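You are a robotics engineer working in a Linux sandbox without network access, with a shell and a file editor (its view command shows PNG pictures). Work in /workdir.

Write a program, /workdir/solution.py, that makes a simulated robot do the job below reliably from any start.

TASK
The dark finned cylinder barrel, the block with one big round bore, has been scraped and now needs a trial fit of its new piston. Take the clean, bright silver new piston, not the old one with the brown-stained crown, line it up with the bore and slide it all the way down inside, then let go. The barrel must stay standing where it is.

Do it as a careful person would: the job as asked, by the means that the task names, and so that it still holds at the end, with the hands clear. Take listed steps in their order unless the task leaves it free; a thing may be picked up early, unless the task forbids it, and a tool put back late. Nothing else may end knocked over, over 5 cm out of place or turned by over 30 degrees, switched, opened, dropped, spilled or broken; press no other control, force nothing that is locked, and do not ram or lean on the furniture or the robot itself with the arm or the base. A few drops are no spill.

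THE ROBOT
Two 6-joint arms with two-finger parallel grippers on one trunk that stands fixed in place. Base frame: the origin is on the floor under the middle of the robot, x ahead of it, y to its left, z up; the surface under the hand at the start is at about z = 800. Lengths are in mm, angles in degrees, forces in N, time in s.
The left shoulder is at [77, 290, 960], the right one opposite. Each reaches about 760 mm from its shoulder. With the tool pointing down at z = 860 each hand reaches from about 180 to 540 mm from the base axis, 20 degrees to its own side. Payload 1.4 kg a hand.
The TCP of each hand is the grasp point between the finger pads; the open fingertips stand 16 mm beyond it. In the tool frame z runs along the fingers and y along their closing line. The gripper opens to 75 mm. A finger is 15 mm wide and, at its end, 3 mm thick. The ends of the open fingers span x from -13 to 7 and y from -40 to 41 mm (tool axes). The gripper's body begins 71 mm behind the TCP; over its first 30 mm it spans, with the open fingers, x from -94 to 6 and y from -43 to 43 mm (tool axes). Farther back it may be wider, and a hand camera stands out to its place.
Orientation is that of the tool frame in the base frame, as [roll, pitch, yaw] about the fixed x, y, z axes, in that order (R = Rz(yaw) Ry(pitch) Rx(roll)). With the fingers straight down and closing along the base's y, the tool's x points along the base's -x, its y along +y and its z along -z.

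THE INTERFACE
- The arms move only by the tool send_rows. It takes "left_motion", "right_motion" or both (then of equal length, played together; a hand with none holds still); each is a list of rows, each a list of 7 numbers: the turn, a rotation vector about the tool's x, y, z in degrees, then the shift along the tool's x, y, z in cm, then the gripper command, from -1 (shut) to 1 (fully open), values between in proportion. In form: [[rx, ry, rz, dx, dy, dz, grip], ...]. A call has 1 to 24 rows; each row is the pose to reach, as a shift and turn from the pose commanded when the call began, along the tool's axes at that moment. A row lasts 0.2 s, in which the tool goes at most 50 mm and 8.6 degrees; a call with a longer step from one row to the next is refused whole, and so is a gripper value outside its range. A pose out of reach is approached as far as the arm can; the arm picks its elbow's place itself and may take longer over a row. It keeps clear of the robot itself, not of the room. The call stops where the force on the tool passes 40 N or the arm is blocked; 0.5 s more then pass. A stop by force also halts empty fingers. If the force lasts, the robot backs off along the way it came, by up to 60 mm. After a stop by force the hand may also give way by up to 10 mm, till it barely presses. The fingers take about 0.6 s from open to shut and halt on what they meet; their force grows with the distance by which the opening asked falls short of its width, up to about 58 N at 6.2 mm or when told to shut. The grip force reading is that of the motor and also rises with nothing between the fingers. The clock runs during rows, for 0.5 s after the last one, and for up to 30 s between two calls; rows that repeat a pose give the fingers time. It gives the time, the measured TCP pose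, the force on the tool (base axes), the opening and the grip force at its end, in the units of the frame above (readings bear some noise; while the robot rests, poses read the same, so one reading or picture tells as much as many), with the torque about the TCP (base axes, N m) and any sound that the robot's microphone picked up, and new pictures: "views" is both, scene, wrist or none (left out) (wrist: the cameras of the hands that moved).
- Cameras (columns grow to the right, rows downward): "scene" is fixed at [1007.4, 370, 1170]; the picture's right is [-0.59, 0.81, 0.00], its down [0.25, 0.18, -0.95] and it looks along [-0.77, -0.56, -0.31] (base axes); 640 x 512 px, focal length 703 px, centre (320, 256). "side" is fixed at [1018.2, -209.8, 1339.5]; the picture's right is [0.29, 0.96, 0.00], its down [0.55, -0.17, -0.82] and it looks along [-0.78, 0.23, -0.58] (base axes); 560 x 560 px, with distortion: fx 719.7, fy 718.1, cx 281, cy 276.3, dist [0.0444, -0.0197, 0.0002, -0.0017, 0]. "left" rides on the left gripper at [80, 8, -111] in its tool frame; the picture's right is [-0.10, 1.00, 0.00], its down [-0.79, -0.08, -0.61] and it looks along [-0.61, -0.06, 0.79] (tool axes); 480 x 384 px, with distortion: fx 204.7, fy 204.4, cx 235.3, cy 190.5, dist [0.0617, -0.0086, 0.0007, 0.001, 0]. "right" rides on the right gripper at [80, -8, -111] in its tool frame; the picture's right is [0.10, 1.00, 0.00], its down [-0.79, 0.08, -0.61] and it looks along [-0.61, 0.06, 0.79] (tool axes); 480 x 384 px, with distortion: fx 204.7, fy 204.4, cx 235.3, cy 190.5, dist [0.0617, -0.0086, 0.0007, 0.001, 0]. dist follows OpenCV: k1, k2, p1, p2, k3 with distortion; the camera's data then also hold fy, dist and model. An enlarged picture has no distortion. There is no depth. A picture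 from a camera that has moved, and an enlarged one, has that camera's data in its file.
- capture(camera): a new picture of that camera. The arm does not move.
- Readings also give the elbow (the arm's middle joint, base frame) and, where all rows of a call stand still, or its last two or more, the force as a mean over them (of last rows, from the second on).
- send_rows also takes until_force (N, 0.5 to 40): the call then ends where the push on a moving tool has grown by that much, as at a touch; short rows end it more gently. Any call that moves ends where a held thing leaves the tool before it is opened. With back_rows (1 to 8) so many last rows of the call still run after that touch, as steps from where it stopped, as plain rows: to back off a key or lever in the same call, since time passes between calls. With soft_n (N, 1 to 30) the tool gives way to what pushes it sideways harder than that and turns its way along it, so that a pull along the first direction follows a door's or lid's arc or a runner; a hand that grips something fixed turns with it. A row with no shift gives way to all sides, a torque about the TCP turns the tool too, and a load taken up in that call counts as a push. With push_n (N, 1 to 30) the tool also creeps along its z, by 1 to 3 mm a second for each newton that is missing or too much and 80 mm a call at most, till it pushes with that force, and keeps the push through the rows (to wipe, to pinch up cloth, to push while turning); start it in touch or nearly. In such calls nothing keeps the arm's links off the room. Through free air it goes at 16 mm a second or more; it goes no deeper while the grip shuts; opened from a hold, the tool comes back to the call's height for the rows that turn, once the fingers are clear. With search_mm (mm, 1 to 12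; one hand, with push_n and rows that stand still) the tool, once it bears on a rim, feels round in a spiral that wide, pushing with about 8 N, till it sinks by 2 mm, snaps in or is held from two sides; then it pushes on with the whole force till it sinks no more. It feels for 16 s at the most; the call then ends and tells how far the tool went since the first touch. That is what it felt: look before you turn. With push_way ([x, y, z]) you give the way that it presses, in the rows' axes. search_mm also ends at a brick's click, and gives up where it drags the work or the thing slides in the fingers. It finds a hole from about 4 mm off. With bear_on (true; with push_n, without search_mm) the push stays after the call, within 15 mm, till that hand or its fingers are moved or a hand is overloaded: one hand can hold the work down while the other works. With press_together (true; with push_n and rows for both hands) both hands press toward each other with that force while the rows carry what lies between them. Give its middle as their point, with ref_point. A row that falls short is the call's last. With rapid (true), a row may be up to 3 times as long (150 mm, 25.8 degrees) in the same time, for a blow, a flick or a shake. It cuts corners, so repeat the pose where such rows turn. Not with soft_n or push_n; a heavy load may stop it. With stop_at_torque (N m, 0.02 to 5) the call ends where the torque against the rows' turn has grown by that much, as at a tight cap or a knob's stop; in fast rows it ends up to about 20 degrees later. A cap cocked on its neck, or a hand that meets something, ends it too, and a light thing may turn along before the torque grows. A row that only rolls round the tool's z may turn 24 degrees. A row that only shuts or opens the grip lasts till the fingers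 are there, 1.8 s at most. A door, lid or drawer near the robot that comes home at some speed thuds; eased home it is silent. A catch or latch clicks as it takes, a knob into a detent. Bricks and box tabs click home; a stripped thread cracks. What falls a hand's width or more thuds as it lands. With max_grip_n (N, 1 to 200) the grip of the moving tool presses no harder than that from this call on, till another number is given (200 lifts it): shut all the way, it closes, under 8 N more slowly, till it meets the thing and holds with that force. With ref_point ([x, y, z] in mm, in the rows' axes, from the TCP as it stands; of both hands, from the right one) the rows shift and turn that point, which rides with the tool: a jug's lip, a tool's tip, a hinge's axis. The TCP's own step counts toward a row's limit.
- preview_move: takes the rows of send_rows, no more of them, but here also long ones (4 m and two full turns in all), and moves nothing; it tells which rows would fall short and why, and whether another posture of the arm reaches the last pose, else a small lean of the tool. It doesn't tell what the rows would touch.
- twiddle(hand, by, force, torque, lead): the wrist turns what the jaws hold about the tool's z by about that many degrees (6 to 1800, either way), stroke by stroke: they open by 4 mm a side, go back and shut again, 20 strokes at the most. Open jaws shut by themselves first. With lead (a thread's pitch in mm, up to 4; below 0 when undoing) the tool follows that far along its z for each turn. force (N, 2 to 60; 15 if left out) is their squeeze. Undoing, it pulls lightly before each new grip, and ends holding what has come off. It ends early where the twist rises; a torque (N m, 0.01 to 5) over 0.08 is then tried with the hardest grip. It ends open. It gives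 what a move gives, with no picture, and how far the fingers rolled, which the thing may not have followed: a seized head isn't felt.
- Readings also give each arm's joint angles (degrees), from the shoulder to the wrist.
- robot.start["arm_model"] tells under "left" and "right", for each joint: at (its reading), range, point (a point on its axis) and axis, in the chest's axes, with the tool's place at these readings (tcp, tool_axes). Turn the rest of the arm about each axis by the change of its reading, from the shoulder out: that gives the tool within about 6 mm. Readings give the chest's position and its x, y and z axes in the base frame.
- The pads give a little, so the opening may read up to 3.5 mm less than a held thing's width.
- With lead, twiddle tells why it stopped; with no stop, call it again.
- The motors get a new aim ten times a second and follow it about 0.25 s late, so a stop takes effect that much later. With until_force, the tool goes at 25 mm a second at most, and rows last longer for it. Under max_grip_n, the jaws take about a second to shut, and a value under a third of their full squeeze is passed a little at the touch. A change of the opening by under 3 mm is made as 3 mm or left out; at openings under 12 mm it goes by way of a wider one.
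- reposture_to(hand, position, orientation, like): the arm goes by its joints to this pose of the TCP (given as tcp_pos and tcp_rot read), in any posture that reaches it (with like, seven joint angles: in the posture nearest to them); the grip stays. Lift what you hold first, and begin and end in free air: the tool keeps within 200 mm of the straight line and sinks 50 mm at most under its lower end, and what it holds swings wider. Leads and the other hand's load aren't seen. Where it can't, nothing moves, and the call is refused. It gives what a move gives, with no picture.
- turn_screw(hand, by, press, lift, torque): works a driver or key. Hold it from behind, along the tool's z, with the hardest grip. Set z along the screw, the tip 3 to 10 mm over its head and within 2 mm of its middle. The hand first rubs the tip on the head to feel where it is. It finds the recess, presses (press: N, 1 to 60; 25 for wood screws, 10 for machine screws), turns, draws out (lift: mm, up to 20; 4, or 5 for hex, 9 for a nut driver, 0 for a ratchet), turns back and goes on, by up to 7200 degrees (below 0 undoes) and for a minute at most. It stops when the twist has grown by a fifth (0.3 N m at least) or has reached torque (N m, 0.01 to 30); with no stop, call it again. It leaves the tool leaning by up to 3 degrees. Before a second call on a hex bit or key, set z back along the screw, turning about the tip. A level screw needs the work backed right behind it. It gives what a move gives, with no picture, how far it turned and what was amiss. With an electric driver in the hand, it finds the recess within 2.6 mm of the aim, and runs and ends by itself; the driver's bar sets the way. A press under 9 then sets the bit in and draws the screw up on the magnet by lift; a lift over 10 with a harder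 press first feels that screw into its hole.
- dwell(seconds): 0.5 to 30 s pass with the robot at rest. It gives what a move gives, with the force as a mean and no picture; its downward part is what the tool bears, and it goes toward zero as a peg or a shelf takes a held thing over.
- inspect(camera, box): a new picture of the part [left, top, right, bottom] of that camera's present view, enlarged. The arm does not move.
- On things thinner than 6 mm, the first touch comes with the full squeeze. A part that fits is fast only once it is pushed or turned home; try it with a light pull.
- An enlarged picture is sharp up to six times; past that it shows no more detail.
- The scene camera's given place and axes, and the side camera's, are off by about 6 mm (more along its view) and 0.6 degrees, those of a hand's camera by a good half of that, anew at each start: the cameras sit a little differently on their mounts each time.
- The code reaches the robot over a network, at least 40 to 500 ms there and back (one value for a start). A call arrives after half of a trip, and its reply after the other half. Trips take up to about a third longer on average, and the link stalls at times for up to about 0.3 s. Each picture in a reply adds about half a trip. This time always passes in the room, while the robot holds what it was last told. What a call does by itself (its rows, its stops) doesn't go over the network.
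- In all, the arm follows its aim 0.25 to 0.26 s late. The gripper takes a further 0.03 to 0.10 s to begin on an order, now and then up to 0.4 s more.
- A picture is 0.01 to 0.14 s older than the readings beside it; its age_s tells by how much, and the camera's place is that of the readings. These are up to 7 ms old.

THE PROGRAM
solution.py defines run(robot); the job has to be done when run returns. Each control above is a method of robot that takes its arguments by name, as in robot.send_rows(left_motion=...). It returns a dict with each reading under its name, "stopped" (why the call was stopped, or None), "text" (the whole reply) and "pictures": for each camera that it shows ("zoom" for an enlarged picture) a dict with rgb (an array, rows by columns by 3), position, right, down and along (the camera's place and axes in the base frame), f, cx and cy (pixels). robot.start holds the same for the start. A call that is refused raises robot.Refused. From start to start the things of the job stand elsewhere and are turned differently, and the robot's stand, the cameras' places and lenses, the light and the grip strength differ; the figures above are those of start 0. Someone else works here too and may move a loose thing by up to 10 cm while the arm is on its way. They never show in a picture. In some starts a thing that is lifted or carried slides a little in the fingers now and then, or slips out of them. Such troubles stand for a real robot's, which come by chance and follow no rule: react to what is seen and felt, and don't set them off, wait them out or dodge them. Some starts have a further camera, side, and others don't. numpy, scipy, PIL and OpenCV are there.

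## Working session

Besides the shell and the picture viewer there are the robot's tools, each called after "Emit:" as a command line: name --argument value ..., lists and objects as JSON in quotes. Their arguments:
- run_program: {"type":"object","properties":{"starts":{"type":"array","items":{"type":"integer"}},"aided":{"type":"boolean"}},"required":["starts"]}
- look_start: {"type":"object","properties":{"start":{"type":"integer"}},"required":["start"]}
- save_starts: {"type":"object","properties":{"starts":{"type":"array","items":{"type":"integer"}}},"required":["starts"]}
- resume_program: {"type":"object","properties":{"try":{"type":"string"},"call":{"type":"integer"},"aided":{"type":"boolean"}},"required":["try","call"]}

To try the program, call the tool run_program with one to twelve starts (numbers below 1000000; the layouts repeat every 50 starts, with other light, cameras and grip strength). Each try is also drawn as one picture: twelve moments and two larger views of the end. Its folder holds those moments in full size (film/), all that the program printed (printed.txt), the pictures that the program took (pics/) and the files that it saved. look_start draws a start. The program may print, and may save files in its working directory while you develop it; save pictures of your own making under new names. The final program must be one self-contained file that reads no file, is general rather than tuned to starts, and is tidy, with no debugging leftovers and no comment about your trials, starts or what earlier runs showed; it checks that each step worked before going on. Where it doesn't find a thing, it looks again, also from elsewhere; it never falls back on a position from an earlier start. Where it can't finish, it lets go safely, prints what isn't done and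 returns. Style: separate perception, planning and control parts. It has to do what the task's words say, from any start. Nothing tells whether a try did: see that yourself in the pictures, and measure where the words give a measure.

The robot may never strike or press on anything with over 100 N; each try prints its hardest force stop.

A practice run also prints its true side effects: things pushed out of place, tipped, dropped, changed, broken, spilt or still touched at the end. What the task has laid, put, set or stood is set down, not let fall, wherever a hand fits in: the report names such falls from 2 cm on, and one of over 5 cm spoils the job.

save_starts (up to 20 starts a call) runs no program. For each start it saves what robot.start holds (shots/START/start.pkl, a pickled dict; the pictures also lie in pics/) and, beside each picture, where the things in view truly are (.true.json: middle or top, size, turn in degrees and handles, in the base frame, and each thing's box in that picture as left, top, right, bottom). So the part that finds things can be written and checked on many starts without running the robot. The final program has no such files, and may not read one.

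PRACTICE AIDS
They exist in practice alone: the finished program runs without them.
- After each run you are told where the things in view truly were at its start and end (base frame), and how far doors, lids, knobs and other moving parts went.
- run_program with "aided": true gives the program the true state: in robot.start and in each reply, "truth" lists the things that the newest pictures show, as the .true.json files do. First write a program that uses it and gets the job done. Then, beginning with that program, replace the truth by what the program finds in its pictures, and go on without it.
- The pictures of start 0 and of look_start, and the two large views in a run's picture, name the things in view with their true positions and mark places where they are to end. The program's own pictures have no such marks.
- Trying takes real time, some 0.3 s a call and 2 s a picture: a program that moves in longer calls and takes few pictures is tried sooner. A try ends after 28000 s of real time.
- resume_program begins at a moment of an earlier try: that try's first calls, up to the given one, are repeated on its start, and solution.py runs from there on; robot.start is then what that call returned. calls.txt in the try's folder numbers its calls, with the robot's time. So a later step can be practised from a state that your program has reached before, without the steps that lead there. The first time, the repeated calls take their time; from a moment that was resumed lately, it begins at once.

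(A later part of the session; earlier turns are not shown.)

View /workdir/runs/039_start2/film.png

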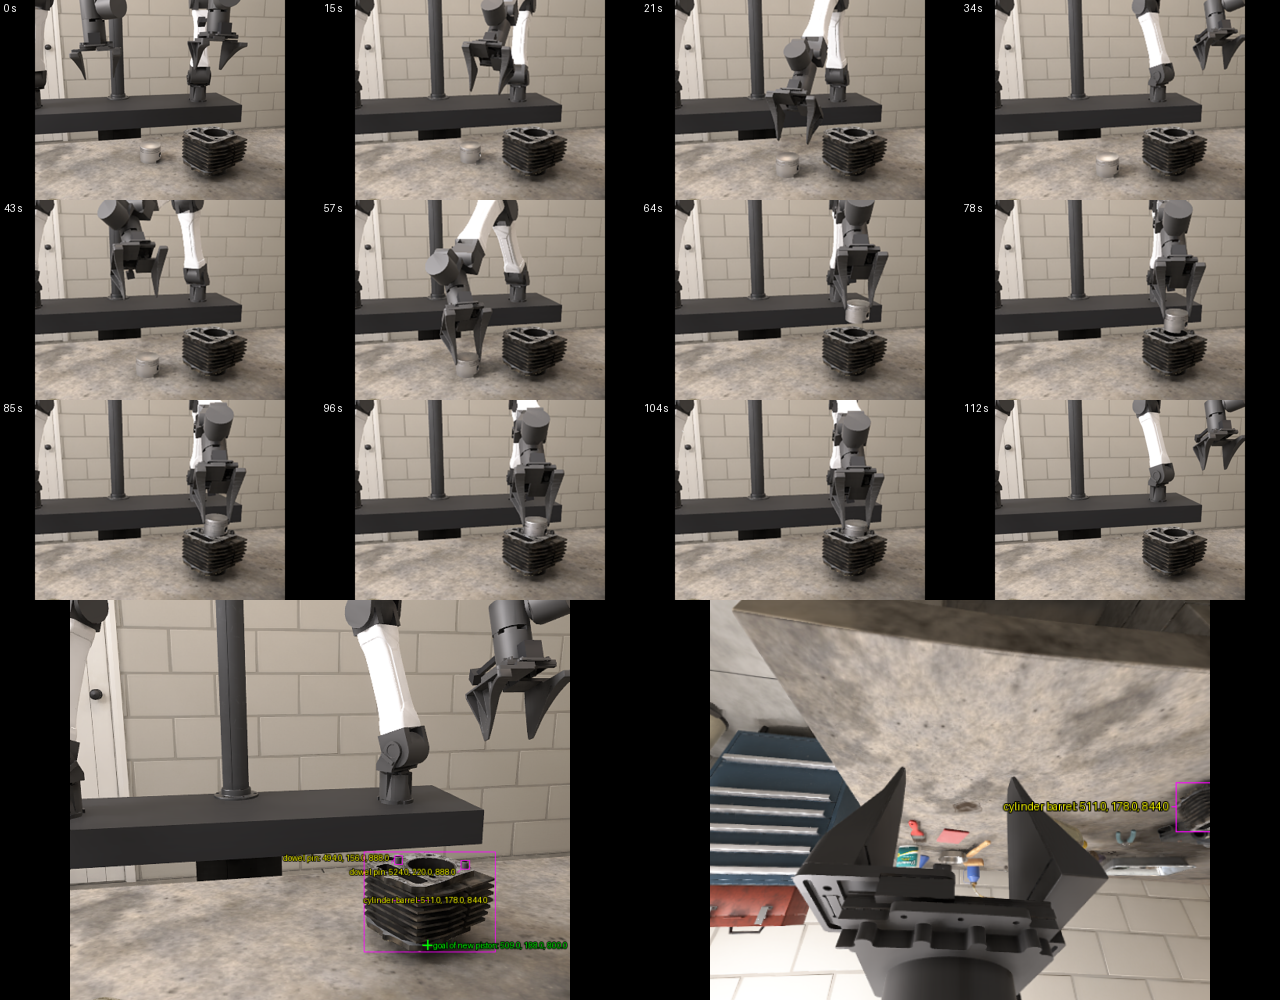

